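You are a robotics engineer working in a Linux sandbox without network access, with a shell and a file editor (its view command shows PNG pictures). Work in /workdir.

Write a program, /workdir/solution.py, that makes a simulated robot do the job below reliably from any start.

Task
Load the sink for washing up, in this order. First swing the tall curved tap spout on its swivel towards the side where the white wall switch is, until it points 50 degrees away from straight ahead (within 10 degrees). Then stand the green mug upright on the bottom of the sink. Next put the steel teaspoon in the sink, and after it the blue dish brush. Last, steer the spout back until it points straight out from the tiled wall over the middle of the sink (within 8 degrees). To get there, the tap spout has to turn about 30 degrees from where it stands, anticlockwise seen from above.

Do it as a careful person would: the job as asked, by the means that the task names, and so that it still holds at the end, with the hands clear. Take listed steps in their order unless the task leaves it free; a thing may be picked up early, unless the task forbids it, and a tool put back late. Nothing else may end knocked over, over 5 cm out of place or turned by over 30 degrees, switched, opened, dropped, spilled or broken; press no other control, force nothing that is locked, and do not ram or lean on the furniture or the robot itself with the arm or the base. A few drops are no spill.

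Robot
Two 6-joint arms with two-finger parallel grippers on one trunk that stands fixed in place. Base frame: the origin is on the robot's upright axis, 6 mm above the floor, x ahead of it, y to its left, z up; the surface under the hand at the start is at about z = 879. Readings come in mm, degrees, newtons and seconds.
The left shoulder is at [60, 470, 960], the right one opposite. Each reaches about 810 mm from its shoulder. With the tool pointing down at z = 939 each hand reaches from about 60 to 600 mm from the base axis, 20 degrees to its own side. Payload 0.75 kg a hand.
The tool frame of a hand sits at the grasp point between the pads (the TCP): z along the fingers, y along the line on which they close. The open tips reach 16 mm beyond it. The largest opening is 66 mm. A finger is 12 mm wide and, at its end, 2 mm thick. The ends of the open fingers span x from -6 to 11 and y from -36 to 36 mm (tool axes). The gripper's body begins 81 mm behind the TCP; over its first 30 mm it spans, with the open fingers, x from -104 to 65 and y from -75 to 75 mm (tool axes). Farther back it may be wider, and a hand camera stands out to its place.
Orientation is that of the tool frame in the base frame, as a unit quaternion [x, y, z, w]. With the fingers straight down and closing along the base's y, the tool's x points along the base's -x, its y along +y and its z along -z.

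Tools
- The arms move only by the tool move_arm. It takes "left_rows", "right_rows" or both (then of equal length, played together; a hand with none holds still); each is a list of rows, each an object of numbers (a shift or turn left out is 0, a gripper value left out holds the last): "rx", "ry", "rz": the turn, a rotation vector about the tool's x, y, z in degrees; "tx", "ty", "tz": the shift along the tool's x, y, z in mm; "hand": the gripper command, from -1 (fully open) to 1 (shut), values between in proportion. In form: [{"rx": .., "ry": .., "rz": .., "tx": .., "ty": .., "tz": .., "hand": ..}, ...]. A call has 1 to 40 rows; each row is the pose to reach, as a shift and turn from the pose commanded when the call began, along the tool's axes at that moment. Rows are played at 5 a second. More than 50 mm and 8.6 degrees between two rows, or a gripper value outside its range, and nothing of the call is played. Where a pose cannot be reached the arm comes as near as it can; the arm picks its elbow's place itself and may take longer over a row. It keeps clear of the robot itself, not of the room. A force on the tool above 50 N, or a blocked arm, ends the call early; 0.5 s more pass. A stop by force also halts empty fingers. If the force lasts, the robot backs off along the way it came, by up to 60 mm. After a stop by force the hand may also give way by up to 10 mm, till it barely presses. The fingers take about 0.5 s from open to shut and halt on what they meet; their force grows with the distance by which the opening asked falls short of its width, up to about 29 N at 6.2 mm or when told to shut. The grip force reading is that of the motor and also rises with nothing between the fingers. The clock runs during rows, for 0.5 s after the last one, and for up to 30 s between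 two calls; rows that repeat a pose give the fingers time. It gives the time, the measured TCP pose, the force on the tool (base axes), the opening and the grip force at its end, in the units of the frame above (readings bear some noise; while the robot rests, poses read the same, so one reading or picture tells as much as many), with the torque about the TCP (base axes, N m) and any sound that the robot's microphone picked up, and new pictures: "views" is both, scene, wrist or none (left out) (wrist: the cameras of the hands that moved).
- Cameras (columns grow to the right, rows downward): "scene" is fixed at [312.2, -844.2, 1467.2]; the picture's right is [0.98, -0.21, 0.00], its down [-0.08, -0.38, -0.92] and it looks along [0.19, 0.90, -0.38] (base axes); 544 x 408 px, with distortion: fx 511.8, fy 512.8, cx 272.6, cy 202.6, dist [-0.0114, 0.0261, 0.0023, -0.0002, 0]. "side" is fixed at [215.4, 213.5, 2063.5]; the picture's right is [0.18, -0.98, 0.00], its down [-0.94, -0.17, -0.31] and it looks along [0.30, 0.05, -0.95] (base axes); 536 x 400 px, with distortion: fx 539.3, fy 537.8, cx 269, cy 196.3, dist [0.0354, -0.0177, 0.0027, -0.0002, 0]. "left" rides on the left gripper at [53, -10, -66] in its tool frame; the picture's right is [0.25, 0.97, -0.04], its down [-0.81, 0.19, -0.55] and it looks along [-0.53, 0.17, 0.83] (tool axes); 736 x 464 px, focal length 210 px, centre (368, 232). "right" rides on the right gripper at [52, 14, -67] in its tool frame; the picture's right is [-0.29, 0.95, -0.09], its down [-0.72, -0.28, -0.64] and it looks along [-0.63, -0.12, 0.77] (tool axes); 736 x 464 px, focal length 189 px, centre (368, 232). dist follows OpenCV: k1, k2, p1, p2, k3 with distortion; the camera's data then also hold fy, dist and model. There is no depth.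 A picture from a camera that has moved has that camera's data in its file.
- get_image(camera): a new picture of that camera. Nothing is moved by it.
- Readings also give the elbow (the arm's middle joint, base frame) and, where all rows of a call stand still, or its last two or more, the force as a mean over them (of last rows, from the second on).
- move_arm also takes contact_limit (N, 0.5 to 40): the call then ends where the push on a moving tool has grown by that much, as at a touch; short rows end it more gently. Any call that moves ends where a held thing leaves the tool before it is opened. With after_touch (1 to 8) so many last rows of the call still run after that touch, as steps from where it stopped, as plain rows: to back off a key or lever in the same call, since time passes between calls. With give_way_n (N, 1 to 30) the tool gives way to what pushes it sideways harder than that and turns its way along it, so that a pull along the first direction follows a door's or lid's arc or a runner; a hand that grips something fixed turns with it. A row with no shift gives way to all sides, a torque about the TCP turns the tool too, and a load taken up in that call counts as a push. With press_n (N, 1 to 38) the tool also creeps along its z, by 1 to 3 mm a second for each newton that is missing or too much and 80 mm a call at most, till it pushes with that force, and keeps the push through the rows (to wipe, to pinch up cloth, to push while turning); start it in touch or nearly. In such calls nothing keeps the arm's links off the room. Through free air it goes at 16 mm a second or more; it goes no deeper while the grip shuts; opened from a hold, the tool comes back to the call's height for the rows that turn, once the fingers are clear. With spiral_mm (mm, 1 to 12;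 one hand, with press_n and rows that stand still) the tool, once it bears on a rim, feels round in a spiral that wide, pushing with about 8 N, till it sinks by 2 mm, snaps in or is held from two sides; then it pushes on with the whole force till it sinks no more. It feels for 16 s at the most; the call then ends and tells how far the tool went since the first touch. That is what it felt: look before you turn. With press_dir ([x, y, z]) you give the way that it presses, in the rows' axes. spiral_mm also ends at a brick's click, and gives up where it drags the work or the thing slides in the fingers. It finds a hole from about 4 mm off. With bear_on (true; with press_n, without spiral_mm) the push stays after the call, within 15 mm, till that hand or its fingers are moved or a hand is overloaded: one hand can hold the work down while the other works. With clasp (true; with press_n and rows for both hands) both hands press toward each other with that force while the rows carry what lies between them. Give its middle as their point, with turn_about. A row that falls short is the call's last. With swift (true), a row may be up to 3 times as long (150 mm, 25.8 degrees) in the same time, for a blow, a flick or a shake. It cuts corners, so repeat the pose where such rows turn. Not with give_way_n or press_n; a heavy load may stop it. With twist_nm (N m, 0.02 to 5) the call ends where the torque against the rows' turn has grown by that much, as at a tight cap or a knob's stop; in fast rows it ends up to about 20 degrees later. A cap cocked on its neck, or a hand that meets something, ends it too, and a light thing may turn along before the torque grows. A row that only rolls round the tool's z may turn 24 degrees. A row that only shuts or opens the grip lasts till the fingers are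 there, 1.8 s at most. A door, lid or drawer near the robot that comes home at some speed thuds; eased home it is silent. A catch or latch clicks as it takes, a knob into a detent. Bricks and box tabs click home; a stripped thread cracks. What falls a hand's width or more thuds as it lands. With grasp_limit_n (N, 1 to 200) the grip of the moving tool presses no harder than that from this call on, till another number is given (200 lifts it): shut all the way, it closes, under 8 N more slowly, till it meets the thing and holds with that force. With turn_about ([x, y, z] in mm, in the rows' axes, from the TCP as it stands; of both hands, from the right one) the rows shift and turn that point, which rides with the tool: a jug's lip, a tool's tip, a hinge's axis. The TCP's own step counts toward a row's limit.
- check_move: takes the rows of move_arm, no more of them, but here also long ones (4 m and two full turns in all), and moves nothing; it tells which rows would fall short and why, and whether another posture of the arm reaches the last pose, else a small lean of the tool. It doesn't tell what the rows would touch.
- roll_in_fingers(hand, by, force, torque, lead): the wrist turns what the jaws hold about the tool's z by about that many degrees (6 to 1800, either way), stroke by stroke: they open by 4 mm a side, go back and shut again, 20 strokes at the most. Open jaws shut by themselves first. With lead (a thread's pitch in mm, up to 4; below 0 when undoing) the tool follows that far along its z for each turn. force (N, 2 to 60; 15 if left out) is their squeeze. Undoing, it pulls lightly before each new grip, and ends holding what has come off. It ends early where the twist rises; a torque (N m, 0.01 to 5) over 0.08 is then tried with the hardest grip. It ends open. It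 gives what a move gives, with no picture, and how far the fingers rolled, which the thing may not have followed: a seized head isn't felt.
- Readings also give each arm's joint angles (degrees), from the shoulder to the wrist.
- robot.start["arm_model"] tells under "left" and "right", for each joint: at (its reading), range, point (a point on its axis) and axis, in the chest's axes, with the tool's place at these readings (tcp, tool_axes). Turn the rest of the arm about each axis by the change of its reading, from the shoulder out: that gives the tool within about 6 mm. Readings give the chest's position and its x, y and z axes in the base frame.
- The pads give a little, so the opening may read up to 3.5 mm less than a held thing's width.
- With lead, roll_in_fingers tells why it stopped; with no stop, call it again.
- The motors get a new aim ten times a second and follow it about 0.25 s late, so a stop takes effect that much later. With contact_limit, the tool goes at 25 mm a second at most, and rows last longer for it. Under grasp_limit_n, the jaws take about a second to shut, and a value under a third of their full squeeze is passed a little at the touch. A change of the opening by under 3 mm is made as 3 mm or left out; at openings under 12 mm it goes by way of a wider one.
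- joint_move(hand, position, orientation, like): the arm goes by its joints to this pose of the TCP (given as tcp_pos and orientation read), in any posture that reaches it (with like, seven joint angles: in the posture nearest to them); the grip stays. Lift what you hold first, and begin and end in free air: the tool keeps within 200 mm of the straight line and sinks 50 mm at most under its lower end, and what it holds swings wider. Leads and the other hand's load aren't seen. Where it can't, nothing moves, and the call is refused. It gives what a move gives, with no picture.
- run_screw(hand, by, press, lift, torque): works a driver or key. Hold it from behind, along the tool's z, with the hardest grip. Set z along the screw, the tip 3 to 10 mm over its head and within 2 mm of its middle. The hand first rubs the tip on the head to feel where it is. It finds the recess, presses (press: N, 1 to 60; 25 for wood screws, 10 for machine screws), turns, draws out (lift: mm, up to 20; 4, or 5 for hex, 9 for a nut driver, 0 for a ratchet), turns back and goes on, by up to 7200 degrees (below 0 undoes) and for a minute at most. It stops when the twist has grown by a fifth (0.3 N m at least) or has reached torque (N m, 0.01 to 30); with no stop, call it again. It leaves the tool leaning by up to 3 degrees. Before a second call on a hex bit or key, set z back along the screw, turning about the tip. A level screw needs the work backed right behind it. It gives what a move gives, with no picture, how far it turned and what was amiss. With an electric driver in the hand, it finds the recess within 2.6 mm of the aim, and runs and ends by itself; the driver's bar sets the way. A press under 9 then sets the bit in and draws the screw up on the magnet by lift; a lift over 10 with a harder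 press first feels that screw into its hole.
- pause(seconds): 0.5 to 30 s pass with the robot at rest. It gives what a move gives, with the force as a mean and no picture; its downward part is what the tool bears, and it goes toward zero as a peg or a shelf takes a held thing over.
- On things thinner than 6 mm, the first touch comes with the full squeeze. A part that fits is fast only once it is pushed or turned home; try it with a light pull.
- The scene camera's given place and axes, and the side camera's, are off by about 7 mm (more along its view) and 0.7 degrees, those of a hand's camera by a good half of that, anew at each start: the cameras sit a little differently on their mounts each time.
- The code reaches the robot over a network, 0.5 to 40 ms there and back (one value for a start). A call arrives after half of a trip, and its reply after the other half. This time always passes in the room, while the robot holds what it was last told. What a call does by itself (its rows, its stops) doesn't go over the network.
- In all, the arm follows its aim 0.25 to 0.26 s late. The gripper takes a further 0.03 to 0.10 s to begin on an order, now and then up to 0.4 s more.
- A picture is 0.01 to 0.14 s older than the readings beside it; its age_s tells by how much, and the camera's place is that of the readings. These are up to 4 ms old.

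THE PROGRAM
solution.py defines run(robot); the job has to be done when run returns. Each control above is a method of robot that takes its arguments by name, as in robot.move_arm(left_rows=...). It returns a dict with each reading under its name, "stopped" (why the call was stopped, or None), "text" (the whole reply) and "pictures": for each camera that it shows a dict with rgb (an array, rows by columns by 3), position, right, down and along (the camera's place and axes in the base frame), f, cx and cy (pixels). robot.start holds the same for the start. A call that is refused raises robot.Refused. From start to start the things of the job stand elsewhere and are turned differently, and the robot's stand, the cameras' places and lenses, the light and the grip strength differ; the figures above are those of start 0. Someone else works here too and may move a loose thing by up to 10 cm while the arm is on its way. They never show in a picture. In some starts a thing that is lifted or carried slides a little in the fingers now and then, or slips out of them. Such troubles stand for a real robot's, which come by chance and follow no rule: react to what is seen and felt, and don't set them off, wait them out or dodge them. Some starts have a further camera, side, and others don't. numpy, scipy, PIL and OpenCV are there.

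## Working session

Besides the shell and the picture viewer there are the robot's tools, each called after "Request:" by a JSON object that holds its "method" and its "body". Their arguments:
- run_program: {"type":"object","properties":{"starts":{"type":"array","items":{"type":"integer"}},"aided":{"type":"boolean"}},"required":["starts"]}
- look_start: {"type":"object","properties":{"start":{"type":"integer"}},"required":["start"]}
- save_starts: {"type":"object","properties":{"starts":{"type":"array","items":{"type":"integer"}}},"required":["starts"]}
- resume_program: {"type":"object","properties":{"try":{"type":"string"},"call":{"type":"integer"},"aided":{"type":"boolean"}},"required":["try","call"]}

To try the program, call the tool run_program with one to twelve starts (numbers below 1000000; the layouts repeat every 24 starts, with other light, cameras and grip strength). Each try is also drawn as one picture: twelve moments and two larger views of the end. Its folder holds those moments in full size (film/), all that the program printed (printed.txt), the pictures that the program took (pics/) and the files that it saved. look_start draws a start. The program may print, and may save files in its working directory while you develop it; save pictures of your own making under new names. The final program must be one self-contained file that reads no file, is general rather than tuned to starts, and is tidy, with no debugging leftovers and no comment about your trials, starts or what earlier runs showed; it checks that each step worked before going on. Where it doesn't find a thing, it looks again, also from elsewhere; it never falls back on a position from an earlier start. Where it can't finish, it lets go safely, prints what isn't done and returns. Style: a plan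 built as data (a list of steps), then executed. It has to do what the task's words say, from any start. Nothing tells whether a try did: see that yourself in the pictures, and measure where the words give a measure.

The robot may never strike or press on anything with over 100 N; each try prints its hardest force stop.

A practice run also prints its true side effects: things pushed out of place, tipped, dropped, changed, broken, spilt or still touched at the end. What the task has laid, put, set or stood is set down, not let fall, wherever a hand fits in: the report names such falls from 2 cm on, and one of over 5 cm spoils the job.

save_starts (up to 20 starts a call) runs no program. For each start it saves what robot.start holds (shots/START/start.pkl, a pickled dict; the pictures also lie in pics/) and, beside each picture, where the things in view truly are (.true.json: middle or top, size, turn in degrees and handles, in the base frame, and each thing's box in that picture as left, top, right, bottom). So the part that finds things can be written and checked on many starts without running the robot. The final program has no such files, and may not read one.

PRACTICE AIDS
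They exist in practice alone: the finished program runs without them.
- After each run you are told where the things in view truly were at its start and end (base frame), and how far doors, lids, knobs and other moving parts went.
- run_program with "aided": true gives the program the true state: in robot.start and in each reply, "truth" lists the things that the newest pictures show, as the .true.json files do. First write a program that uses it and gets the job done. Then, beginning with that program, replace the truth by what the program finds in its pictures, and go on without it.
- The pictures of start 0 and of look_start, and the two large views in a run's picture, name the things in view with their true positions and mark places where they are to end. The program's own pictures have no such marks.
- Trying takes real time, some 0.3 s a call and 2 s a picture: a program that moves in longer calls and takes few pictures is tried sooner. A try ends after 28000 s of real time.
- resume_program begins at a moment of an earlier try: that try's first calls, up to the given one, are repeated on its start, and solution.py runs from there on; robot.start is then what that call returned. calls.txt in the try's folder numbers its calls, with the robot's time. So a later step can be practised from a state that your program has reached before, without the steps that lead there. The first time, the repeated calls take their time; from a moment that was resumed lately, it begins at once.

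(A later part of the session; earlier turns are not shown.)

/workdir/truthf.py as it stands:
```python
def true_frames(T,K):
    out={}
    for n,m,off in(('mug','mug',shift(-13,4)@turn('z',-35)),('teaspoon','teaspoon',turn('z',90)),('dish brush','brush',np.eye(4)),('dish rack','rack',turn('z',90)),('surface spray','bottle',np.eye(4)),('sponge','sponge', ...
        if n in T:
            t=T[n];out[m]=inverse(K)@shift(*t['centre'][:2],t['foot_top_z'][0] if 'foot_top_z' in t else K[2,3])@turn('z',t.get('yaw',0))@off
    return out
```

```bash
cd /workdir && cmp solution.py runs/023_start127/solution.py && cmp solution.py runs/022_start108/solution.py && echo same && python3 lint.py; grep -n -E "truth|open\(|pickle|imwrite|\.save|start [0-9]" solution.py; cat runs/023_start127/printed.txt; ls runs/023_start127/pics | tail -8; ls runs | tail -3
```

```text
same
Setback while trying to put the teaspoon in the sink: the left arm stopped in row 7 (left hand): the held thing left the tool; the commanded pose is now the measured one
Setback while trying to put the teaspoon in the sink: the teaspoon slipped out of the fingers
All steps are done.
205_right.json
205_right.png
218_right.json
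218_right.png
220_right.json
220_right.png
228_right.json
228_right.png
023_start129
023_start130
023_start131
```

View /workdir/runs/023_start127/film.png

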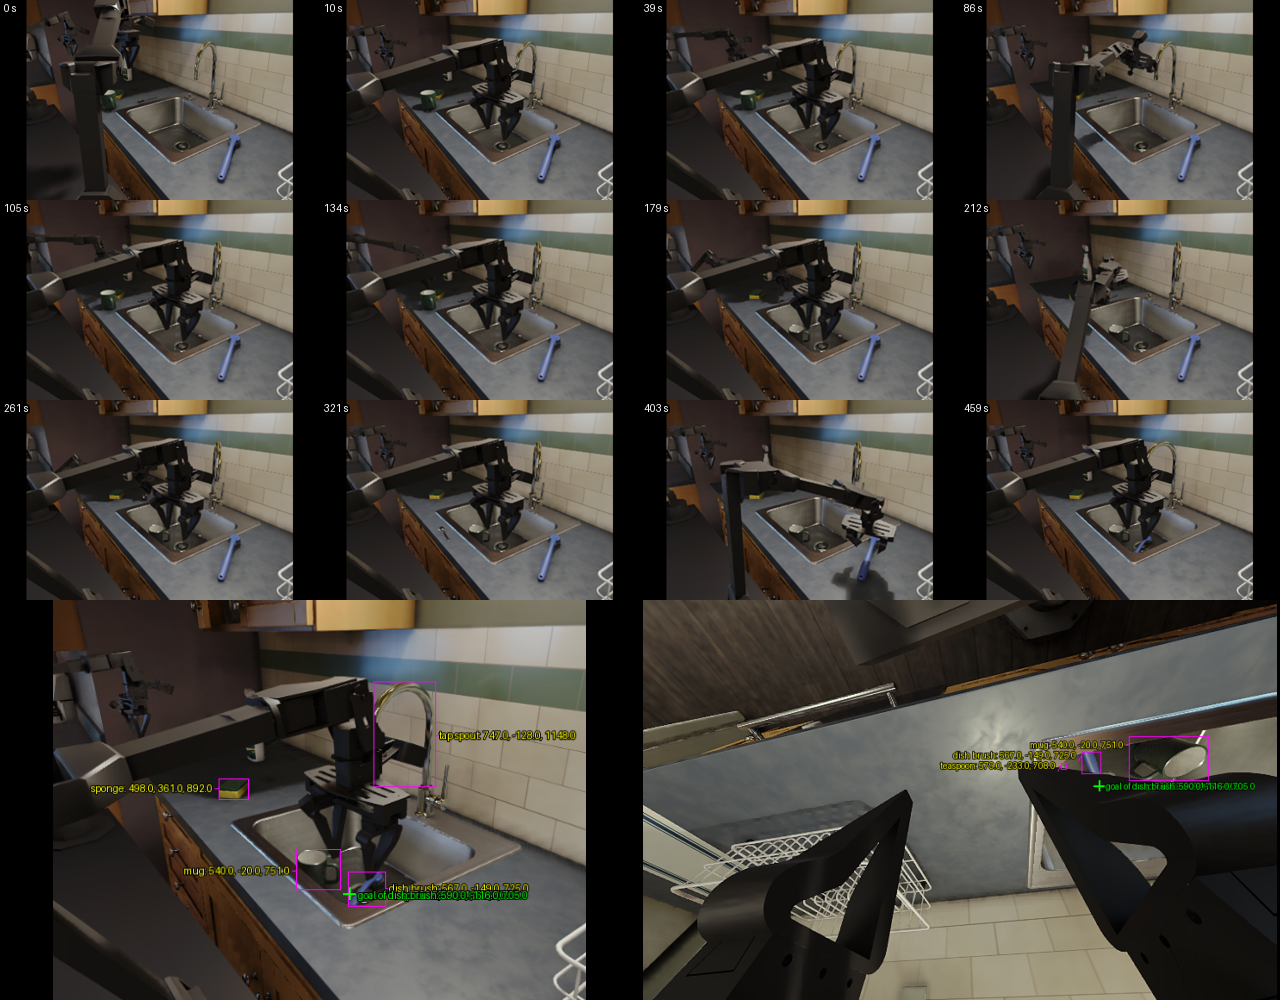

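Request:
{"method": "run_program", "body": {"starts": [24000,48025,96050,120075,240100,360125,480150,600175,720200,840225,960250,72275]}}

```text
start 24000: the program ran to its end; ended at 351 s after 150 calls; force stops 0; side effects: none; picture: runs/024_start24000/film.png
truly, at the start (base frame, mm): tap spout middle [732.0, 227.0, 1151.0], turned to 20.0 degrees (shut 0.0, open 60.0); mug middle [397.0, 636.0, 925.0], turned 106.0 degrees; sink bowl inside top [570.0, 254.0, 709.0], turned -90.0 degrees; teaspoon middle [601.0, 611.0, 883.0], turned -33.0 degrees; dish brush middle [472.0, -98.0, 899.0], turned -148.0 degrees; dish rack middle [562.0, -470.0, 942.0], turned -90.0 degrees; dishwasher program dial middle [267.0, -448.0, 760.0], turned to 0.0 degrees (shut 0.0, open 240.0)
truly, at the end (base frame, mm): tap spout middle [727.0, 252.0, 1151.0], turned to 0.8 degrees (shut 0.0, open 60.0); mug middle [543.0, 366.0, 755.0], turned 42.0 degrees; sink bowl inside top [570.0, 254.0, 709.0], turned -90.0 degrees; teaspoon middle [492.0, 137.0, 713.0], turned -124.0 degrees; dish brush middle [551.0, 179.0, 729.0], turned -38.0 degrees; dishwasher program dial middle [267.0, -448.0, 760.0], turned to 0.0 degrees (shut 0.0, open 240.0); dish rack middle [562.0, -470.0, 942.0], turned -90.0 degrees; sponge middle [334.0, 780.0, 895.0]
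truly, parts that move: tap spout turns from 0 (shut) to 60 (open) degrees: 20 at the start, 0.8 to 49.9 on the way, 0.8 at the end; dishwasher program dial turns from 0 (shut) to 240 (open) degrees: 0 at the start, 0 to 0 on the way, 0 at the end; tap lever turns from 0 (shut) to 40 (open) degrees: 0 at the start, 0 to 0 on the way, 0 at the end; top sink counter drawer slides from 0 (shut) to 475 (open) mm: 0 at the start, 0 to 0 on the way, 0 at the end; surface spray trigger turns from 0 (shut) to 20 (open) degrees: -0 at the start, -0 to -0 on the way, -0 at the end; left sink counter sink cupboard door turns from 0 (shut) to 94 (open) degrees: 0 at the start, 0 to 0 on the way, 0 at the end; second sink counter drawer slides from 0 (shut) to 475 (open) mm: 0 at the start, 0 to 0 on the way, 0 at the end; right sink counter sink cupboard door turns from 0 (shut) to 94 (open) degrees: 0 at the start, 0 to 0 on the way, 0 at the end
All steps are done.

start 48025: the program ran to its end; ended at 478 s after 199 calls; force stops 0; side effects: none; picture: runs/024_start48025/film.png
truly, at the start (base frame, mm): tap spout middle [760.0, -218.0, 1158.0], turned to 20.0 degrees (shut 0.0, open 60.0); mug middle [395.0, 227.0, 931.0], turned 68.0 degrees; sink bowl inside top [603.0, -172.0, 715.0], turned -97.0 degrees; teaspoon middle [518.0, 221.0, 889.0], turned 3.0 degrees; dish brush middle [387.0, -504.0, 905.0], turned -12.0 degrees; sponge middle [459.0, 372.0, 902.0]
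truly, at the end (base frame, mm): tap spout middle [759.0, -191.0, 1158.0], turned to 0.2 degrees (shut 0.0, open 60.0); mug middle [550.0, -66.0, 761.0], turned 108.0 degrees; sink bowl inside top [603.0, -172.0, 715.0], turned -97.0 degrees; teaspoon middle [527.0, -266.0, 719.0], turned 128.0 degrees; dish brush middle [649.0, -248.0, 735.0], turned 51.0 degrees; sponge middle [459.0, 372.0, 902.0]
truly, parts that move: tap spout turns from 0 (shut) to 60 (open) degrees: 20 at the start, 0.2 to 49.1 on the way, 0.2 at the end; surface spray trigger turns from 0 (shut) to 20 (open) degrees: -0 at the start, -0 to -0 on the way, -0 at the end; dishwasher power button slides from 0 (shut) to 2 (open) mm: -0 at the start, -0 to -0 on the way, -0 at the end; dishwasher program dial turns from 0 (shut) to 240 (open) degrees: 0 at the start, 0 to 0 on the way, 0 at the end; tap lever turns from 0 (shut) to 40 (open) degrees: 0 at the start, 0 to 0 on the way, 0 at the end; left sink counter sink cupboard door turns from 0 (shut) to 94 (open) degrees: 0 at the start, 0 to 0 on the way, 0 at the end
All steps are done.

start 96050: the program ran to its end; ended at 336 s after 148 calls; force stops 0; side effects: none; picture: runs/024_start96050/film.png
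truly, at the start (base frame, mm): tap spout middle [698.0, 28.0, 1152.0], turned to 20.0 degrees (shut 0.0, open 60.0); mug middle [354.0, 398.0, 926.0], turned 85.0 degrees; sink bowl inside top [536.0, 53.0, 710.0], turned -89.0 degrees; teaspoon middle [538.0, 441.0, 883.0], turned -156.0 degrees; dish brush middle [410.0, -333.0, 899.0], turned -24.0 degrees; sponge middle [324.0, 545.0, 896.0]; dish rack middle [506.0, -671.0, 942.0], turned -89.0 degrees; dishwasher program dial middle [241.0, -653.0, 761.0], turned to 0.0 degrees (shut 0.0, open 240.0)
truly, at the end (base frame, mm): tap spout middle [693.0, 55.0, 1152.0], turned to -0.2 degrees (shut 0.0, open 60.0); mug middle [598.0, 179.0, 756.0], turned 16.0 degrees; sink bowl inside top [536.0, 53.0, 710.0], turned -89.0 degrees; teaspoon middle [471.0, 74.0, 713.0], turned 145.0 degrees; dish brush middle [532.0, -39.0, 729.0], turned -158.0 degrees; sponge middle [324.0, 545.0, 896.0]; dish rack middle [506.0, -671.0, 942.0], turned -89.0 degrees; dishwasher program dial middle [241.0, -653.0, 761.0], turned to 0.0 degrees (shut 0.0, open 240.0)
truly, parts that move: tap spout turns from 0 (shut) to 60 (open) degrees: 20 at the start, -0.2 to 50 on the way, -0.2 at the end; dishwasher program dial turns from 0 (shut) to 240 (open) degrees: 0 at the start, 0 to 0 on the way, 0 at the end; surface spray trigger turns from 0 (shut) to 20 (open) degrees: -0 at the start, -0 to -0 on the way, -0 at the end; tap lever turns from 0 (shut) to 40 (open) degrees: 0 at the start, 0 to 0 on the way, 0 at the end; left sink counter sink cupboard door turns from 0 (shut) to 94 (open) degrees: 0 at the start, 0 to 0 on the way, 0 at the end; right sink counter sink cupboard door turns from 0 (shut) to 94 (open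) degrees: 0 at the start, 0 to 0 on the way, 0 at the end
Setback while trying to put the teaspoon in the sink: the teaspoon is not where it was
All steps are done.

start 120075: the program ran to its end; ended at 351 s after 155 calls; force stops 0; side effects: none; picture: runs/024_start120075/film.png
truly, at the start (base frame, mm): tap spout middle [768.0, 339.0, 1151.0], turned to 20.0 degrees (shut 0.0, open 60.0); mug middle [316.0, 691.0, 925.0], turned -16.0 degrees; sink bowl inside top [604.0, 346.0, 709.0], turned -83.0 degrees; teaspoon middle [585.0, 703.0, 883.0], turned 171.0 degrees; dish brush middle [545.0, -110.0, 899.0], turned -168.0 degrees; dishwasher program dial middle [390.0, -387.0, 760.0], turned to 0.0 degrees (shut 0.0, open 240.0)
truly, at the end (base frame, mm): tap spout middle [760.0, 365.0, 1151.0], turned to 0.3 degrees (shut 0.0, open 60.0); mug middle [545.0, 199.0, 755.0], turned -95.0 degrees; sink bowl inside top [604.0, 346.0, 709.0], turned -83.0 degrees; teaspoon middle [546.0, 337.0, 713.0], turned 35.0 degrees; dish brush middle [585.0, 462.0, 729.0], turned 14.0 degrees; dishwasher program dial middle [390.0, -387.0, 760.0], turned to 0.0 degrees (shut 0.0, open 240.0); dishwasher power button middle [391.0, -327.0, 754.0], slid to -0.0 (shut 0.0, open 2.0)
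truly, parts that move: tap spout turns from 0 (shut) to 60 (open) degrees: 20 at the start, 0.3 to 49.8 on the way, 0.3 at the end; dishwasher program dial turns from 0 (shut) to 240 (open) degrees: 0 at the start, 0 to 0 on the way, 0 at the end; tap lever turns from 0 (shut) to 40 (open) degrees: 0 at the start, 0 to 0 on the way, 0 at the end; surface spray trigger turns from 0 (shut) to 20 (open) degrees: -0 at the start, -0 to -0 on the way, -0 at the end; top sink counter drawer slides from 0 (shut) to 475 (open) mm: 0 at the start, 0 to 0 on the way, 0 at the end; right sink counter sink cupboard door turns from 0 (shut) to 94 (open) degrees: 0 at the start, 0 to 0 on the way, 0 at the end; second sink counter drawer slides from 0 (shut) to 475 (open) mm: 0 at the start, 0 to 0 on the way, 0 at the end; left sink counter sink cupboard door turns from 0 (shut) to 94 (open) degrees: 0 at the start, 0 to 0 on the way, 0 at the end
All steps are done.

start 240100: the program ran to its end; ended at 454 s after 193 calls; force stops 0; side effects: none; picture: runs/024_start240100/film.png
truly, at the start (base frame, mm): tap spout middle [802.0, -239.0, 1156.0], turned to 20.0 degrees (shut 0.0, open 60.0); mug middle [442.0, 137.0, 929.0], turned -24.0 degrees; sink bowl inside top [643.0, -199.0, 713.0], turned -95.0 degrees; teaspoon middle [657.0, 196.0, 887.0], turned -139.0 degrees; dish brush middle [335.0, -659.0, 903.0], turned -88.0 degrees; sponge middle [432.0, 291.0, 900.0]
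truly, at the end (base frame, mm): tap spout middle [799.0, -214.0, 1156.0], turned to 1.7 degrees (shut 0.0, open 60.0); mug middle [561.0, -126.0, 759.0], turned 83.0 degrees; sink bowl inside top [643.0, -199.0, 713.0], turned -95.0 degrees; teaspoon middle [573.0, -311.0, 717.0], turned 86.0 degrees; dish brush middle [652.0, -250.0, 733.0], turned -4.0 degrees; sponge middle [432.0, 291.0, 900.0]
truly, parts that move: tap spout turns from 0 (shut) to 60 (open) degrees: 20 at the start, 1.7 to 49.9 on the way, 1.7 at the end; dishwasher program dial turns from 0 (shut) to 240 (open) degrees: 0 at the start, 0 to 0 on the way, 0 at the end; top sink counter drawer slides from 0 (shut) to 475 (open) mm: 0 at the start, 0 to 0 on the way, 0 at the end; surface spray trigger turns from 0 (shut) to 20 (open) degrees: -0 at the start, -0 to -0 on the way, -0 at the end; tap lever turns from 0 (shut) to 40 (open) degrees: 0 at the start, 0 to 0 on the way, 0 at the end; second sink counter drawer slides from 0 (shut) to 475 (open) mm: 0 at the start, 0 to 0 on the way, 0 at the end; right sink counter sink cupboard door turns from 0 (shut) to 94 (open) degrees: 0 at the start, 0 to 0 on the way, 0 at the end
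Setback while trying to stand the mug in the sink: the mug is not where it was
All steps are done.

start 360125: the program ran to its end; ended at 430 s after 185 calls; force stops 0; side effects: none; picture: runs/024_start360125/film.png
truly, at the start (base frame, mm): tap spout middle [748.0, -156.0, 1148.0], turned to 20.0 degrees (shut 0.0, open 60.0); mug middle [491.0, 202.0, 922.0], turned -126.0 degrees; sink bowl inside top [589.0, -118.0, 706.0], turned -94.0 degrees; teaspoon middle [697.0, 292.0, 879.0], turned -170.0 degrees; dish brush middle [441.0, -537.0, 895.0], turned 92.0 degrees; sponge middle [503.0, 391.0, 892.0]; surface spray trigger middle [703.0, 639.0, 1101.0], turned to -0.0 degrees (shut 0.0, open 20.0)
truly, at the end (base frame, mm): tap spout middle [745.0, -131.0, 1148.0], turned to 0.9 degrees (shut 0.0, open 60.0); mug middle [522.0, -22.0, 752.0], turned 26.0 degrees; sink bowl inside top [589.0, -118.0, 706.0], turned -94.0 degrees; teaspoon middle [501.0, -192.0, 709.0], turned 116.0 degrees; dish brush middle [603.0, -216.0, 725.0], turned -153.0 degrees; sponge middle [503.0, 391.0, 892.0]
truly, parts that move: tap spout turns from 0 (shut) to 60 (open) degrees: 20 at the start, 0.9 to 49.4 on the way, 0.9 at the end; surface spray trigger turns from 0 (shut) to 20 (open) degrees: -0 at the start, -0 to -0 on the way, -0 at the end; tap lever turns from 0 (shut) to 40 (open) degrees: 0 at the start, 0 to 0 on the way, 0 at the end; left sink counter sink cupboard door turns from 0 (shut) to 94 (open) degrees: 0 at the start, 0 to 0 on the way, 0 at the end
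All steps are done.

start 480150: the program ran to its end; ended at 349 s after 149 calls; force stops 0; side effects: none; picture: runs/024_start480150/film.png
truly, at the start (base frame, mm): tap spout middle [737.0, -91.0, 1154.0], turned to 20.0 degrees (shut 0.0, open 60.0); mug middle [285.0, 275.0, 928.0], turned 76.0 degrees; sink bowl inside top [573.0, -80.0, 712.0], turned -85.0 degrees; teaspoon middle [503.0, 244.0, 885.0], turned 139.0 degrees; dish brush middle [409.0, -471.0, 902.0], turned 55.0 degrees; sponge middle [309.0, 440.0, 898.0]; surface spray trigger middle [549.0, 692.0, 1107.0], turned to -0.0 degrees (shut 0.0, open 20.0); surface spray middle [577.0, 669.0, 1017.0], turned -40.0 degrees
truly, at the end (base frame, mm): tap spout middle [729.0, -66.0, 1154.0], turned to 0.3 degrees (shut 0.0, open 60.0); mug middle [538.0, 44.0, 758.0], turned 54.0 degrees; sink bowl inside top [573.0, -80.0, 712.0], turned -85.0 degrees; teaspoon middle [505.0, -195.0, 715.0], turned -122.0 degrees; dish brush middle [554.0, -133.0, 732.0], turned -37.0 degrees; sponge middle [309.0, 440.0, 898.0]; surface spray trigger middle [549.0, 692.0, 1107.0], turned to -0.0 degrees (shut 0.0, open 20.0); surface spray middle [577.0, 669.0, 1017.0], turned -40.0 degrees
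truly, parts that move: tap spout turns from 0 (shut) to 60 (open) degrees: 20 at the start, 0.3 to 49.1 on the way, 0.3 at the end; surface spray trigger turns from 0 (shut) to 20 (open) degrees: -0 at the start, -0 to -0 on the way, -0 at the end; tap lever turns from 0 (shut) to 40 (open) degrees: 0 at the start, 0 to 0 on the way, 0 at the end; left sink counter sink cupboard door turns from 0 (shut) to 94 (open) degrees: 0 at the start, 0 to 0 on the way, 0 at the end; right sink counter sink cupboard door turns from 0 (shut) to 94 (open) degrees: 0 at the start, 0 to 0 on the way, 0 at the end
All steps are done.

start 600175: the program ran to its end; ended at 491 s after 201 calls; force stops 0; side effects: none; picture: runs/024_start600175/film.png
truly, at the start (base frame, mm): tap spout middle [749.0, -154.0, 1148.0], turned to 20.0 degrees (shut 0.0, open 60.0); mug middle [387.0, 211.0, 921.0], turned -64.0 degrees; sink bowl inside top [590.0, -116.0, 705.0], turned -94.0 degrees; teaspoon middle [610.0, 183.0, 879.0], turned 87.0 degrees; dish brush middle [523.0, -464.0, 895.0], turned 25.0 degrees; sponge middle [498.0, 361.0, 892.0]
truly, at the end (base frame, mm): tap spout middle [747.0, -128.0, 1148.0], turned to 0.2 degrees (shut 0.0, open 60.0); mug middle [538.0, -16.0, 751.0], turned -20.0 degrees; sink bowl inside top [590.0, -116.0, 705.0], turned -94.0 degrees; teaspoon middle [513.0, -139.0, 709.0], turned -165.0 degrees; dish brush middle [598.0, -220.0, 725.0], turned 29.0 degrees; sponge middle [498.0, 361.0, 892.0]
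truly, parts that move: tap spout turns from 0 (shut) to 60 (open) degrees: 20 at the start, 0.2 to 49.4 on the way, 0.2 at the end; surface spray trigger turns from 0 (shut) to 20 (open) degrees: -0 at the start, -0 to -0 on the way, -0 at the end; tap lever turns from 0 (shut) to 40 (open) degrees: 0 at the start, 0 to 0 on the way, 0 at the end
Setback while trying to put the teaspoon in the sink: the teaspoon is not where it was
All steps are done.

start 720200: the program ran to its end; ended at 464 s after 199 calls; force stops 0; side effects: none; picture: runs/024_start720200/film.png
truly, at the start (base frame, mm): tap spout middle [724.0, -196.0, 1167.0], turned to 20.0 degrees (shut 0.0, open 60.0); mug middle [347.0, 214.0, 941.0], turned 0.0 degrees; sink bowl inside top [563.0, -166.0, 725.0], turned -91.0 degrees; teaspoon middle [532.0, 197.0, 898.0], turned 25.0 degrees; dish brush middle [386.0, -502.0, 915.0], turned -151.0 degrees; sponge middle [357.0, 399.0, 911.0]
truly, at the end (base frame, mm): tap spout middle [720.0, -169.0, 1167.0], turned to 0.2 degrees (shut 0.0, open 60.0); mug middle [513.0, -37.0, 771.0], turned 135.0 degrees; sink bowl inside top [563.0, -166.0, 725.0], turned -91.0 degrees; teaspoon middle [510.0, -280.0, 728.0], turned -147.0 degrees; dish brush middle [564.0, -228.0, 745.0], turned -56.0 degrees; sponge middle [357.0, 399.0, 911.0]
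truly, parts that move: tap spout turns from 0 (shut) to 60 (open) degrees: 20 at the start, 0.2 to 49.2 on the way, 0.2 at the end; tap lever turns from 0 (shut) to 40 (open) degrees: 0 at the start, 0 to 0 on the way, 0 at the end; surface spray trigger turns from 0 (shut) to 20 (open) degrees: -0 at the start, -0 to -0 on the way, -0 at the end; left sink counter sink cupboard door turns from 0 (shut) to 94 (open) degrees: 0 at the start, 0 to 0 on the way, 0 at the end; second sink counter drawer slides from 0 (shut) to 475 (open) mm: 0 at the start, 0 to 0 on the way, 0 at the end; right sink counter sink cupboard door turns from 0 (shut) to 94 (open) degrees: 0 at the start, 0 to 0 on the way, 0 at the end
Setback while trying to put the teaspoon in the sink: the teaspoon is not where it was
All steps are done.

start 840225: the program ran to its end; ended at 420 s after 180 calls; force stops 0; side effects: none; picture: runs/024_start840225/film.png
truly, at the start (base frame, mm): tap spout middle [772.0, -236.0, 1157.0], turned to 20.0 degrees (shut 0.0, open 60.0); mug middle [344.0, 124.0, 931.0], turned -2.0 degrees; sink bowl inside top [608.0, -226.0, 715.0], turned -84.0 degrees; teaspoon middle [519.0, 188.0, 889.0], turned 89.0 degrees; dish brush middle [472.0, -579.0, 905.0], turned 166.0 degrees; sponge middle [345.0, 282.0, 901.0]; surface spray trigger middle [697.0, 514.0, 1110.0], turned to -0.0 degrees (shut 0.0, open 20.0); surface spray middle [694.0, 477.0, 1020.0], turned -94.0 degrees; top sink counter drawer middle [473.0, 447.0, 757.0], slid to 0.0 (shut 0.0, open 475.0)
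truly, at the end (base frame, mm): tap spout middle [765.0, -210.0, 1157.0], turned to 0.1 degrees (shut 0.0, open 60.0); mug middle [522.0, -81.0, 761.0], turned -162.0 degrees; sink bowl inside top [608.0, -226.0, 715.0], turned -84.0 degrees; teaspoon middle [556.0, -219.0, 719.0], turned 153.0 degrees; dish brush middle [587.0, -338.0, 735.0], turned -148.0 degrees; sponge middle [345.0, 282.0, 901.0]; top sink counter drawer middle [473.0, 447.0, 757.0], slid to 0.0 (shut 0.0, open 475.0); surface spray middle [694.0, 477.0, 1020.0], turned -94.0 degrees
truly, parts that move: tap spout turns from 0 (shut) to 60 (open) degrees: 20 at the start, 0.1 to 49.9 on the way, 0.1 at the end; surface spray trigger turns from 0 (shut) to 20 (open) degrees: -0 at the start, -0 to -0 on the way, -0 at the end; top sink counter drawer slides from 0 (shut) to 475 (open) mm: 0 at the start, 0 to 0 on the way, 0 at the end; tap lever turns from 0 (shut) to 40 (open) degrees: 0 at the start, 0 to 0 on the way, 0 at the end; left sink counter sink cupboard door turns from 0 (shut) to 94 (open) degrees: 0 at the start, 0 to 0 on the way, 0 at the end; second sink counter drawer slides from 0 (shut) to 475 (open) mm: 0 at the start, 0 to 0 on the way, 0 at the end; right sink counter sink cupboard door turns from 0 (shut) to 94 (open) degrees: 0 at the start, 0 to 0 on the way, 0 at the end
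All steps are done.

start 960250: the program ran to its end; ended at 414 s after 180 calls; force stops 0; side effects: none; picture: runs/024_start960250/film.png
truly, at the start (base frame, mm): tap spout middle [772.0, -154.0, 1149.0], turned to 20.0 degrees (shut 0.0, open 60.0); mug middle [391.0, 217.0, 923.0], turned 115.0 degrees; sink bowl inside top [611.0, -124.0, 707.0], turned -91.0 degrees; teaspoon middle [524.0, 214.0, 880.0], turned 116.0 degrees; dish brush middle [503.0, -491.0, 896.0], turned 146.0 degrees; sponge middle [549.0, 397.0, 893.0]
truly, at the end (base frame, mm): tap spout middle [768.0, -128.0, 1149.0], turned to 0.6 degrees (shut 0.0, open 60.0); mug middle [680.0, -264.0, 753.0], turned 17.0 degrees; sink bowl inside top [611.0, -124.0, 707.0], turned -91.0 degrees; teaspoon middle [536.0, -224.0, 710.0], turned -81.0 degrees; dish brush middle [571.0, -83.0, 726.0], turned -130.0 degrees; sponge middle [549.0, 397.0, 893.0]
truly, parts that move: tap spout turns from 0 (shut) to 60 (open) degrees: 20 at the start, 0.6 to 49.4 on the way, 0.6 at the end; top sink counter drawer slides from 0 (shut) to 475 (open) mm: 0 at the start, 0 to 0 on the way, 0 at the end; surface spray trigger turns from 0 (shut) to 20 (open) degrees: -0 at the start, -0 to -0 on the way, -0 at the end; tap lever turns from 0 (shut) to 40 (open) degrees: 0 at the start, 0 to 0 on the way, 0 at the end
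All steps are done.

start 72275: the program ran to its end; ended at 862 s after 321 calls; force stops 0; side effects: mug tipped; mug was dropped, not set down; picture: runs/024_start72275/film.png
truly, at the start (base frame, mm): tap spout middle [745.0, -120.0, 1164.0], turned to 20.0 degrees (shut 0.0, open 60.0); mug middle [334.0, 227.0, 938.0], turned -8.0 degrees; sink bowl inside top [583.0, -95.0, 722.0], turned -89.0 degrees; teaspoon middle [677.0, 326.0, 895.0], turned 31.0 degrees; dish brush middle [395.0, -528.0, 911.0], turned 16.0 degrees; sponge middle [463.0, 442.0, 908.0]
truly, at the end (base frame, mm): tap spout middle [768.0, -151.0, 1164.0], turned to 48.7 degrees (shut 0.0, open 60.0); mug middle [702.0, -148.0, 759.0], turned 11.0 degrees; sink bowl inside top [583.0, -95.0, 722.0], turned -89.0 degrees; teaspoon middle [677.0, 326.0, 895.0], turned 31.0 degrees; dish brush middle [395.0, -528.0, 911.0], turned 16.0 degrees; sponge middle [463.0, 442.0, 908.0]
truly, parts that move: tap spout turns from 0 (shut) to 60 (open) degrees: 20 at the start, 19.3 to 48.7 on the way, 48.7 at the end; surface spray trigger turns from 0 (shut) to 20 (open) degrees: -0 at the start, -0 to -0 on the way, -0 at the end; tap lever turns from 0 (shut) to 40 (open) degrees: 0 at the start, 0 to 0 on the way, 0 at the end; sink light switch slides from 0 (shut) to 10 (open) mm: 10 at the start, 10 to 10 on the way, 10 at the end
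Setback while trying to stand the mug in the sink: the left arm stopped in row 21 (left hand): the held thing left the tool; the commanded pose is now the measured one
Setback while trying to stand the mug in the sink: the mug was not found
Setback while trying to stand the mug in the sink: the mug was not found
Setback while trying to stand the mug in the sink: the mug was not found
Setback while trying to stand the mug in the sink: the mug was not found
Setback while trying to stand the mug in the sink: the mug was not found
Setback while trying to stand the mug in the sink: the mug was not found
Setback while trying to stand the mug in the sink: the mug was not found
Setback while trying to stand the mug in the sink: the mug was not found
Not done: stand the mug in the sink; put the teaspoon in the sink; put the dish brush in the sink; swing the spout back over the middle of the sink
```

View /workdir/runs/024_start72275/film.png

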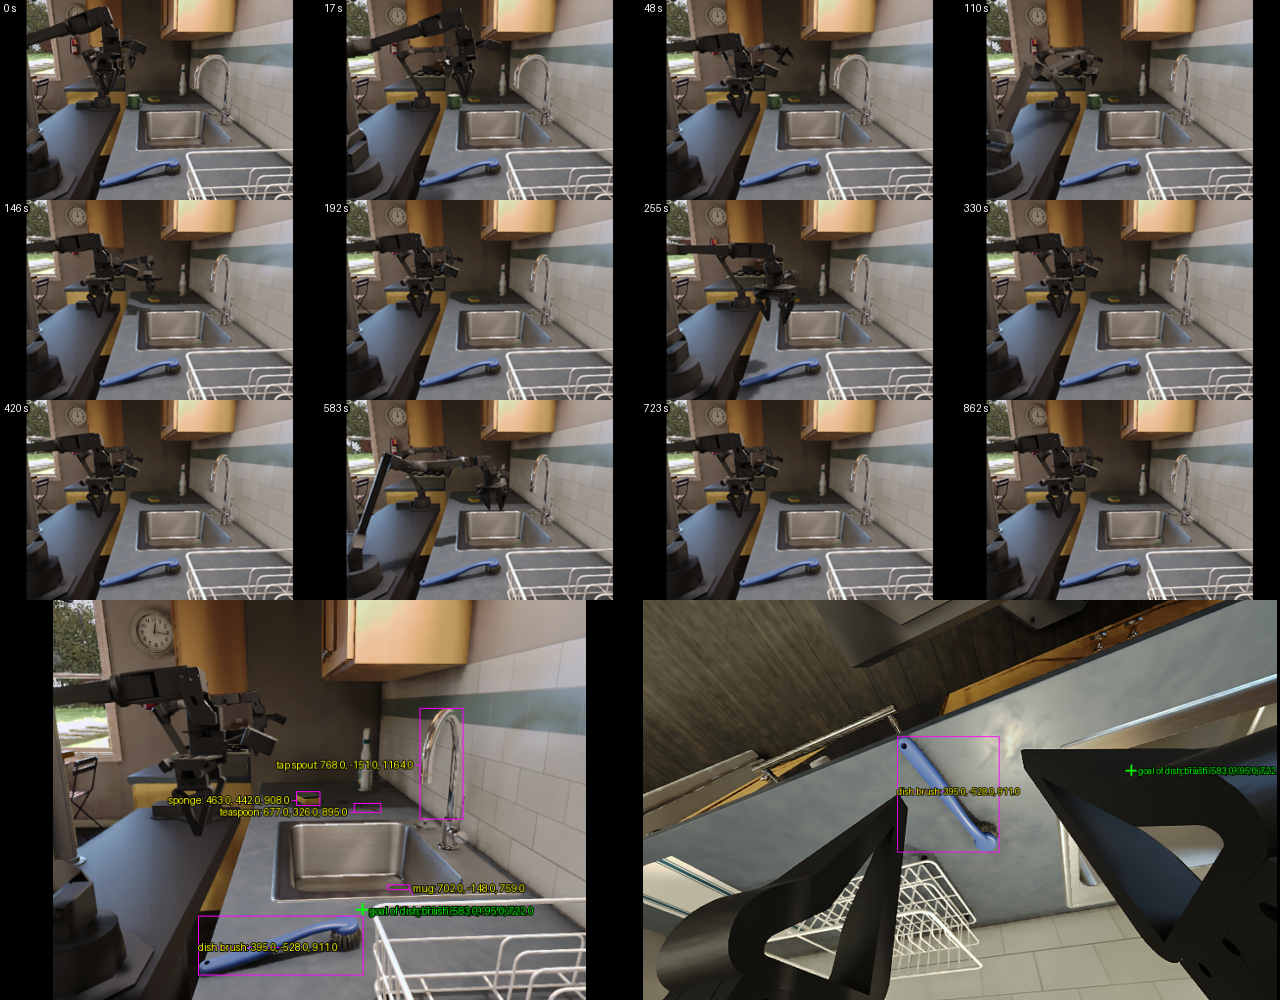

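```bash
cd /workdir && sed -n 40,85p runs/024_start72275/calls.txt | cut -c1-120 | tr '\n' ';'; echo; ls runs/024_start72275/pics | grep png | sed -n 20,50p | tr '\n' ' '; cat src/90_dev.py; cat build.sh
```

```text
40 102.8 s move_arm;41 103.5 s joint_move;42 109.5 s move_arm;43 109.5 s get_image;44 119.6 s move_arm;45 120.3 s joint_move;46 125.4 s move_arm;47 130.1 s move_arm;48 130.1 s get_image;49 131.7 s move_arm;50 133.3 s move_arm;51 133.3 s get_image;52 135.5 s move_arm;53 135.5 s get_image;54 137.3 s move_arm;55 139.1 s move_arm;56 139.8 s joint_move;57 146.2 s move_arm;58 147.5 s move_arm;59 149.6 s move_arm;60 149.6 s get_image;61 154.0 s move_arm;62 154.8 s joint_move;63 159.6 s move_arm;64 159.6 s get_image;65 165.3 s move_arm;66 165.3 s get_image;67 172.8 s move_arm;68 173.5 s joint_move;69 179.8 s move_arm;70 179.8 s get_image;71 187.8 s move_arm;72 187.8 s get_image;73 192.2 s move_arm;74 192.9 s joint_move;75 197.4 s move_arm;76 197.4 s get_image;77 201.7 s move_arm;78 201.7 s get_image;79 210.1 s move_arm;80 210.8 s joint_move;81 214.0 s move_arm;82 214.0 s get_image;83 221.1 s move_arm;84 221.1 s get_image;85 226.0 s move_arm;
055_right.png 062_left.png 065_left.png 067_left.png 076_left.png 081_right.png 084_right.png 089_left.png 091_left.png 096_right.png 098_right.png 103_left.png 105_left.png 110_right.png 113_right.png 117_left.png 122_right.png 126_left.png 131_right.png 136_left.png 138_left.png 143_right.png 147_left.png 152_right.png 156_left.png 159_left.png 163_right.png 165_right.png 168_right.png 172_left.png 174_left.png 

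exec(open('/workdir/truthf.py').read())
np.set_printoptions(precision=1,suppress=True,linewidth=200)
import time as _time, pickle as _pickle
LOG=open('dbg.txt','w'); D={'T':{}, 'calls':[]}
def _truth():
    rec=D['rec'];T=D['T']
    if not rec.truth: return {}
    T.update({t['name']:t for t in rec.truth if not(t['name']=='mug' and t['centre'][2]>1350)})
    if 'tap spout' not in T or 'sink bowl inside' not in T: return {}
    s=np.array(T['sink bowl inside']['top']);p=np.array(T['tap spout']['pivot'])
    F=true_frames(T,shift(*(s+[0,0,170]))@turn('z',heading(p-s)));F['spout']=spout_frame(T['tap spout']['now']);return F
def say(*a):
    rec=D['rec'];t=[r['t'] for n,k,r in rec.log if 't' in r][-1]
    print(f"{len(rec.log)-1} t{t:.0f}",*a,file=LOG,flush=True)
def _fmt(F): return f"({F[0,3]:.0f},{F[1,3]:.0f},{F[2,3]:.0f}|{heading(F[:3,0]):.0f})"
_recognise=recognise
def recognise(room,name,views,spots,radius,*a):
    t0=_time.time();before=dict(room.frames);frame,ev=_recognise(room,name,views,spots,radius,*a);F=_truth()
    D['calls'].append(dict(name=name,views=[(v.index,v.frame) for v in views],spots=list(spots),radius=radius,frames=before,F=F,T=dict(D['T']),out=(frame,ev)))
    say('see',name,[f"{v.camera[0]}{v.index}:{norm(v.frame[:3,3]-frame[:3,3]):.0f}" for v in views],_fmt(frame),f'ev {ev:.1f}','err',step_between(F[name],frame)[[0,1,2,5]] if name in F else '?',f'{_time.time()-t0:.1f}s')
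    return frame,ev
_recognise_spout=recognise_spout
def recognise_spout(view):
    a,e=_recognise_spout(view);F=_truth();say('see spout',f'{a:.1f} ev {e:.2f} true',D['T'].get('tap spout',{}).get('now'));return a,e
_snap=Lookout.snap
def snap(self,camera):
    v=_snap(self,camera);v.index=len(D['rec'].log)-1;return v
Lookout.snap=snap
_choose=choose_transfer
def choose_transfer(arms,room,name,later):
    t0=_time.time();t=_choose(arms,room,name,later)
    if t is None:return say('noplan',name)
    tool=t.target@t.grasp
    say('plan',name,t.arm.hand,_fmt(t.target),f'lean {math.degrees(math.acos(-tool[2,2])):.0f} cost {t.cost:.1f} {_time.time()-t0:.1f}s');return t
def _wrap(cls,m):
    f=getattr(cls,m)
    def g(self,*a,**k):
        r=f(self,*a,**k);say(m,self.hand,*[x for x in a if np.isscalar(x)],'tcp',self.tool()[:3,3],'err',step_between(self.tool(self.aim),self.tool())[:3],'w',self.width());return r
    setattr(cls,m,g)
for _m in('open_to','touch_down','rise'):_wrap(Arm,_m)
_run = run
class _Rec:
    def __init__(s, robot):
        s.r, s.start, s.Refused, s.log = robot, robot.start, robot.Refused, [('start', {}, robot.start)]
        s.truth = robot.start.get('truth')
    def __getattr__(s, n):
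        def f(**k):
            r = getattr(s.r, n)(**k); s.log.append((n, k, r)); s.truth = r.get('truth') or s.truth; _truth()
            for line in r['text'].split('\n'):
                if n!='get_image' and not line.startswith(('t:','left','right','chest')): print('   >>', len(s.log)-1, line[:160]); say('>>',line[:200])
            return r
        return f
def run(robot):
    rec = D['rec'] = _Rec(robot); _truth()
    try: _run(rec)
    finally: _pickle.dump(rec.log, open('log.pkl', 'wb')); _pickle.dump(D['calls'], open('calls.pkl', 'wb'))
#!/bin/bash
if [ "$1" = final ]; then cat src/[0-8]*.py > solution.py; else cat src/*.py > solution.py; fi
python3 -c "import ast;ast.parse(open('solution.py').read())" && wc -l solution.py
```

```bash
cd /workdir && python3 -c "
from PIL import Image
d='runs/024_start72275/pics/'
n=['067_left','076_left','081_right','084_right']
W=Image.new('RGB',(1472,928))
for i,x in enumerate(n): W.paste(Image.open(d+x+'.png'),(736*(i%2),464*(i//2)))
W.save('v/m.png')"; cat runs/*/printed.txt | grep -E "left the tool|slipped out" | sed -E 's/row [0-9]+/row N/' | cut -c1-110 | sort | uniq -c; ls -d runs/* | wc -l; grep -E "left the tool" runs/*/printed.txt | grep Setback | cut -c1-140
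```

```text
      1    >> 111 stopped in row N (left hand): the held thing left the tool; the commanded pose is now the measured o
      1    >> 116 stopped in row N (right hand): the held thing left the tool; the commanded pose is now the measured 
      1    >> 121 stopped in row N (right hand): the held thing left the tool; the commanded pose is now the measured 
      1    >> 126 stopped in row N (left hand): the held thing left the tool; the commanded pose is now the measured o
      1    >> 131 stopped in row N (right hand): the held thing left the tool; the commanded pose is now the measured 
      1    >> 146 stopped in row N (right hand): the held thing left the tool; the commanded pose is now the measured 
      1    >> 148 stopped in row N (right hand): the held thing left the tool; the commanded pose is now the measured 
      1    >> 162 stopped in row N (right hand): the held thing left the tool; the commanded pose is now the measured 
      1    >> 233 stopped in row N (left hand): the held thing left the tool; the commanded pose is now the measured o
      1    >> 234 stopped in row N (left hand): the held thing left the tool; the commanded pose is now the measured o
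      1    >> 69 stopped in row N (left hand): the held thing left the tool; the commanded pose is now the measured on
      1    >> 75 stopped in row N (left hand): the held thing left the tool; the commanded pose is now the measured on
      1    >> 77 stopped in row N (right hand): the held thing left the tool; the commanded pose is now the measured o
      1    >> 82 stopped in row N (left hand): the held thing left the tool; the commanded pose is now the measured on
      1    >> 84 stopped in row N (left hand): the held thing left the tool; the commanded pose is now the measured on
      1    >> 87 stopped in row N (left hand): the held thing left the tool; the commanded pose is now the measured on
      1    >> 96 stopped in row N (right hand): the held thing left the tool; the commanded pose is now the measured o
      1 Setback while trying to put the dish brush in the sink: the left arm stopped in row N (left hand): the held th
      1 Setback while trying to put the dish brush in the sink: the right arm stopped in row N (right hand): the held 
      6 Setback while trying to put the teaspoon in the sink: the left arm stopped in row N (left hand): the held thin
      6 Setback while trying to put the teaspoon in the sink: the right arm stopped in row N (right hand): the held th
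      2 Setback while trying to put the teaspoon in the sink: the teaspoon slipped out of the fingers
      2 Setback while trying to stand the mug in the sink: the left arm stopped in row N (left hand): the held thing l
      1 Setback while trying to stand the mug in the sink: the right arm stopped in row N (right hand): the held thing
      1 teaspoon setback the right arm stopped: stopped in row N (right hand): the held thing left the tool; the comma
136
runs/014_start55/printed.txt:Setback while trying to put the teaspoon in the sink: the right arm stopped in row 5 (right hand): the held thi
runs/014_start55/printed.txt:Setback while trying to put the teaspoon in the sink: the right arm stopped in row 6 (right hand): the held thi
runs/015_start60/printed.txt:Setback while trying to put the teaspoon in the sink: the right arm stopped in row 6 (right hand): the held thi
runs/015_start64/printed.txt:Setback while trying to put the teaspoon in the sink: the left arm stopped in row 7 (left hand): the held thing
runs/015_start65/printed.txt:Setback while trying to put the teaspoon in the sink: the right arm stopped in row 12 (right hand): the held th
runs/015_start70/printed.txt:Setback while trying to put the teaspoon in the sink: the left arm stopped in row 6 (left hand): the held thing
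runs/016_start82/printed.txt:Setback while trying to stand the mug in the sink: the right arm stopped in row 6 (right hand): the held thing 
runs/018_start84/printed.txt:Setback while trying to put the teaspoon in the sink: the left arm stopped in row 7 (left hand): the held thing
runs/018_start87/printed.txt:Setback while trying to put the teaspoon in the sink: the right arm stopped in row 7 (right hand): the held thi
runs/018_start94/printed.txt:Setback while trying to put the teaspoon in the sink: the left arm stopped in row 6 (left hand): the held thing
runs/019_start107/printed.txt:Setback while trying to put the teaspoon in the sink: the right arm stopped in row 8 (right hand): the held th
runs/020_start106/printed.txt:Setback while trying to stand the mug in the sink: the left arm stopped in row 5 (left hand): the held thing l
runs/020_start90/printed.txt:Setback while trying to put the dish brush in the sink: the right arm stopped in row 23 (right hand): the held 
runs/022_start110/printed.txt:Setback while trying to put the dish brush in the sink: the left arm stopped in row 10 (left hand): the held t
runs/022_start112/printed.txt:Setback while trying to put the teaspoon in the sink: the left arm stopped in row 4 (left hand): the held thin
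runs/023_start127/printed.txt:Setback while trying to put the teaspoon in the sink: the left arm stopped in row 7 (left hand): the held thin
runs/024_start72275/printed.txt:Setback while trying to stand the mug in the sink: the left arm stopped in row 21 (left hand): the held thin
```

View /workdir/v/m.png

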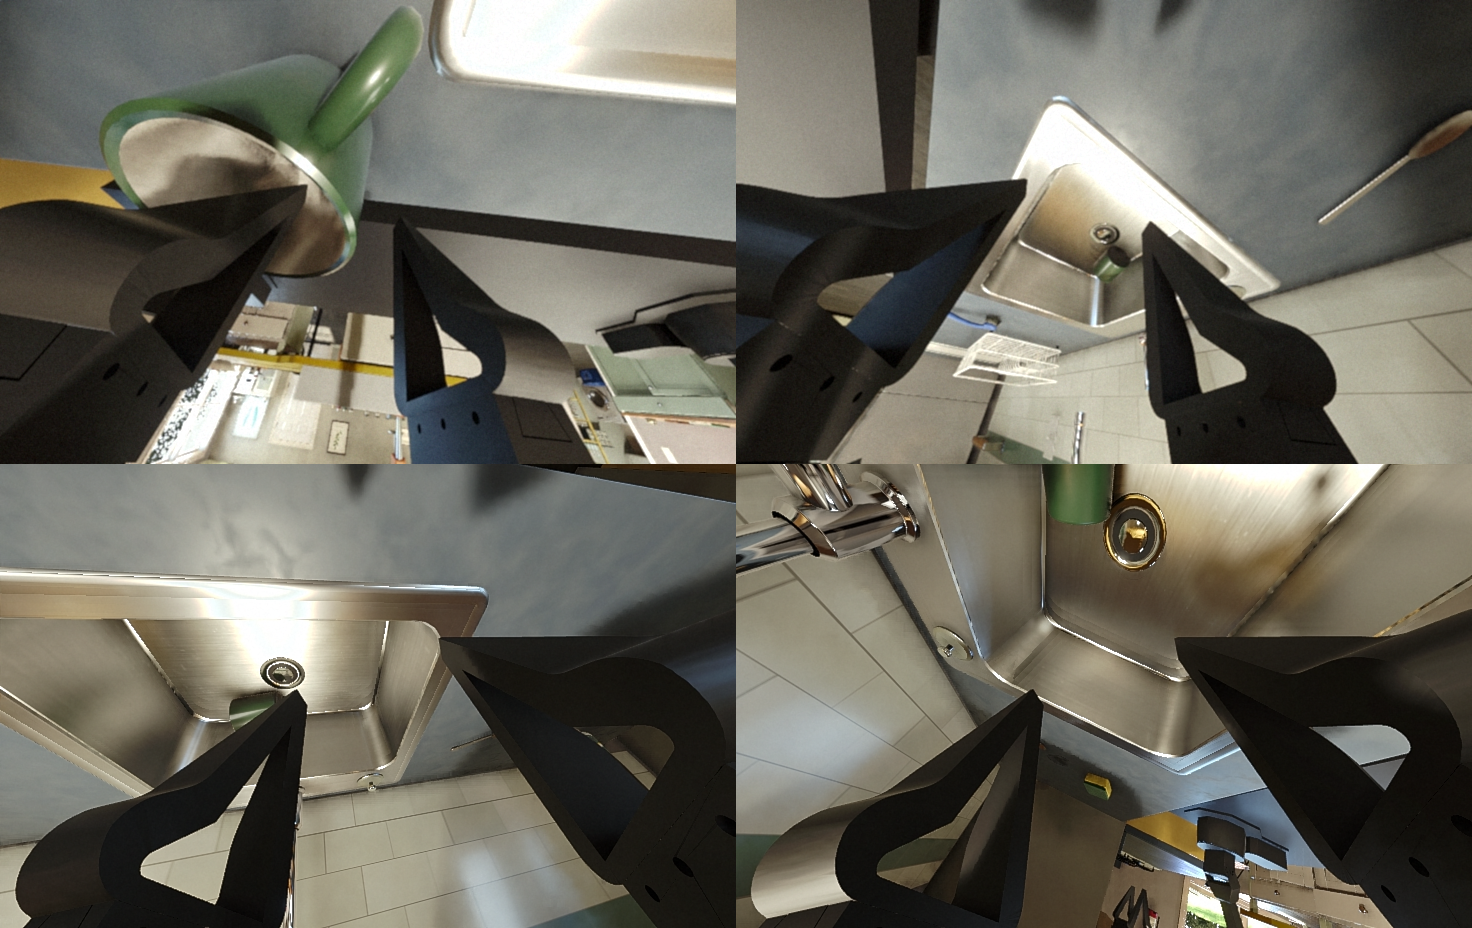

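```bash
cd /workdir && cmp solution.py old/solution_v3.py && cat > solution.py <<'EOF'
def run(robot):
    print(robot.start["text"][:900])
    for camera in ("scene", "left"):
        reply = robot.get_image(camera=camera)
        for thing in reply.get("truth") or []:
            if thing["name"] in ("mug", "sink bowl inside"):
                print(camera, {k: v for k, v in thing.items() if k != "box"})
EOF
```

```text
(no output)
```

Request:
{"method": "resume_program", "body": {"try": "024_start72275", "call": 56, "aided": true}}

```text
start 72275: the program ran to its end; ended at 140 s after 2 calls; force stops 0; side effects: mug is still touched; picture: runs/025_start72275/film.png
truly, at the start (base frame, mm): tap spout middle [745.0, -120.0, 1164.0], turned to 20.0 degrees (shut 0.0, open 60.0); mug middle [334.0, 227.0, 938.0], turned -8.0 degrees; sink bowl inside top [583.0, -95.0, 722.0], turned -89.0 degrees; teaspoon middle [677.0, 326.0, 895.0], turned 31.0 degrees; dish brush middle [395.0, -528.0, 911.0], turned 16.0 degrees; sponge middle [463.0, 442.0, 908.0]
truly, at the end (base frame, mm): tap spout middle [768.0, -151.0, 1164.0], turned to 48.7 degrees (shut 0.0, open 60.0); mug middle [332.0, 228.0, 963.0], turned -6.0 degrees; sink bowl inside top [583.0, -95.0, 722.0], turned -89.0 degrees; teaspoon middle [677.0, 326.0, 895.0], turned 31.0 degrees; dish brush middle [395.0, -528.0, 911.0], turned 16.0 degrees; sponge middle [463.0, 442.0, 908.0]
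truly, parts that move: tap spout turns from 0 (shut) to 60 (open) degrees: 20 at the start, 19.3 to 48.7 on the way, 48.7 at the end; dishwasher program dial turns from 0 (shut) to 240 (open) degrees: 0 at the start, 0 to 0 on the way, 0 at the end; surface spray trigger turns from 0 (shut) to 20 (open) degrees: -0 at the start, -0 to -0 on the way, -0 at the end; tap lever turns from 0 (shut) to 40 (open) degrees: 0 at the start, 0 to 0 on the way, 0 at the end
t: 139.8
left_tcp_pos: [305.7, 198.9, 998.6]
left_orientation: [0.987, -0.099, -0.123, 0.005]
left_force: [0.8, -1.9, -12.8]
left_wrist_torque: [-0.35, -0.23, -0.01]
left_gripper_width: 3.4
left_grasp_force: 32.8
left_joint angles: [42.9, 9.3, 0.0, 91.2, 8.9, 90.5, -149.3]
left_elbow: [138.1, 397.0, 1246.1]
right_tcp_pos: [274.8, -470.3, 1090.0]
right_orientation: [0.001, 1.0, 0.0, 0.002]
right_force: [12.8, 0.3, 5.3]
right_wrist_torque: [0.12, -0.42, 0.07]
right_gripper_width: 65.8
right_grasp_force: 0.1
right_joint angles: [0.0, -27.1, 0.0, 110.3, 0.0, 96.7, 0.0]
right_elbow: [-23.9, -469.9, 1254.1]
chest position: [-0.1, 0.1, 959.9]
chest axes: [[1.0, 0.0, 0.0], [0.0, 1.0, 0.0], [0.0, 0.0, 1.0]]
scene {'name': 'mug', 'centre': [332.0, 228.0, 963.0], 'size': [108.0, 90.0, 92.0], 'yaw': -6.0, 'tilt': 0, 'foot_top_z': [916.0, 1010.0], 'handles': [[373.0, 187.0, 969.0]]}
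scene {'name': 'sink bowl inside', 'top': [583.0, -95.0, 722.0], 'size': [436.0, 346.0], 'yaw': -89.0}
left {'name': 'mug', 'centre': [332.0, 228.0, 963.0], 'size': [108.0, 90.0, 92.0], 'yaw': -6.0, 'tilt': 0, 'foot_top_z': [916.0, 1010.0], 'handles': [[373.0, 187.0, 969.0]]}
left {'name': 'sink bowl inside', 'top': [583.0, -95.0, 722.0], 'size': [436.0, 346.0], 'yaw': -89.0}
```

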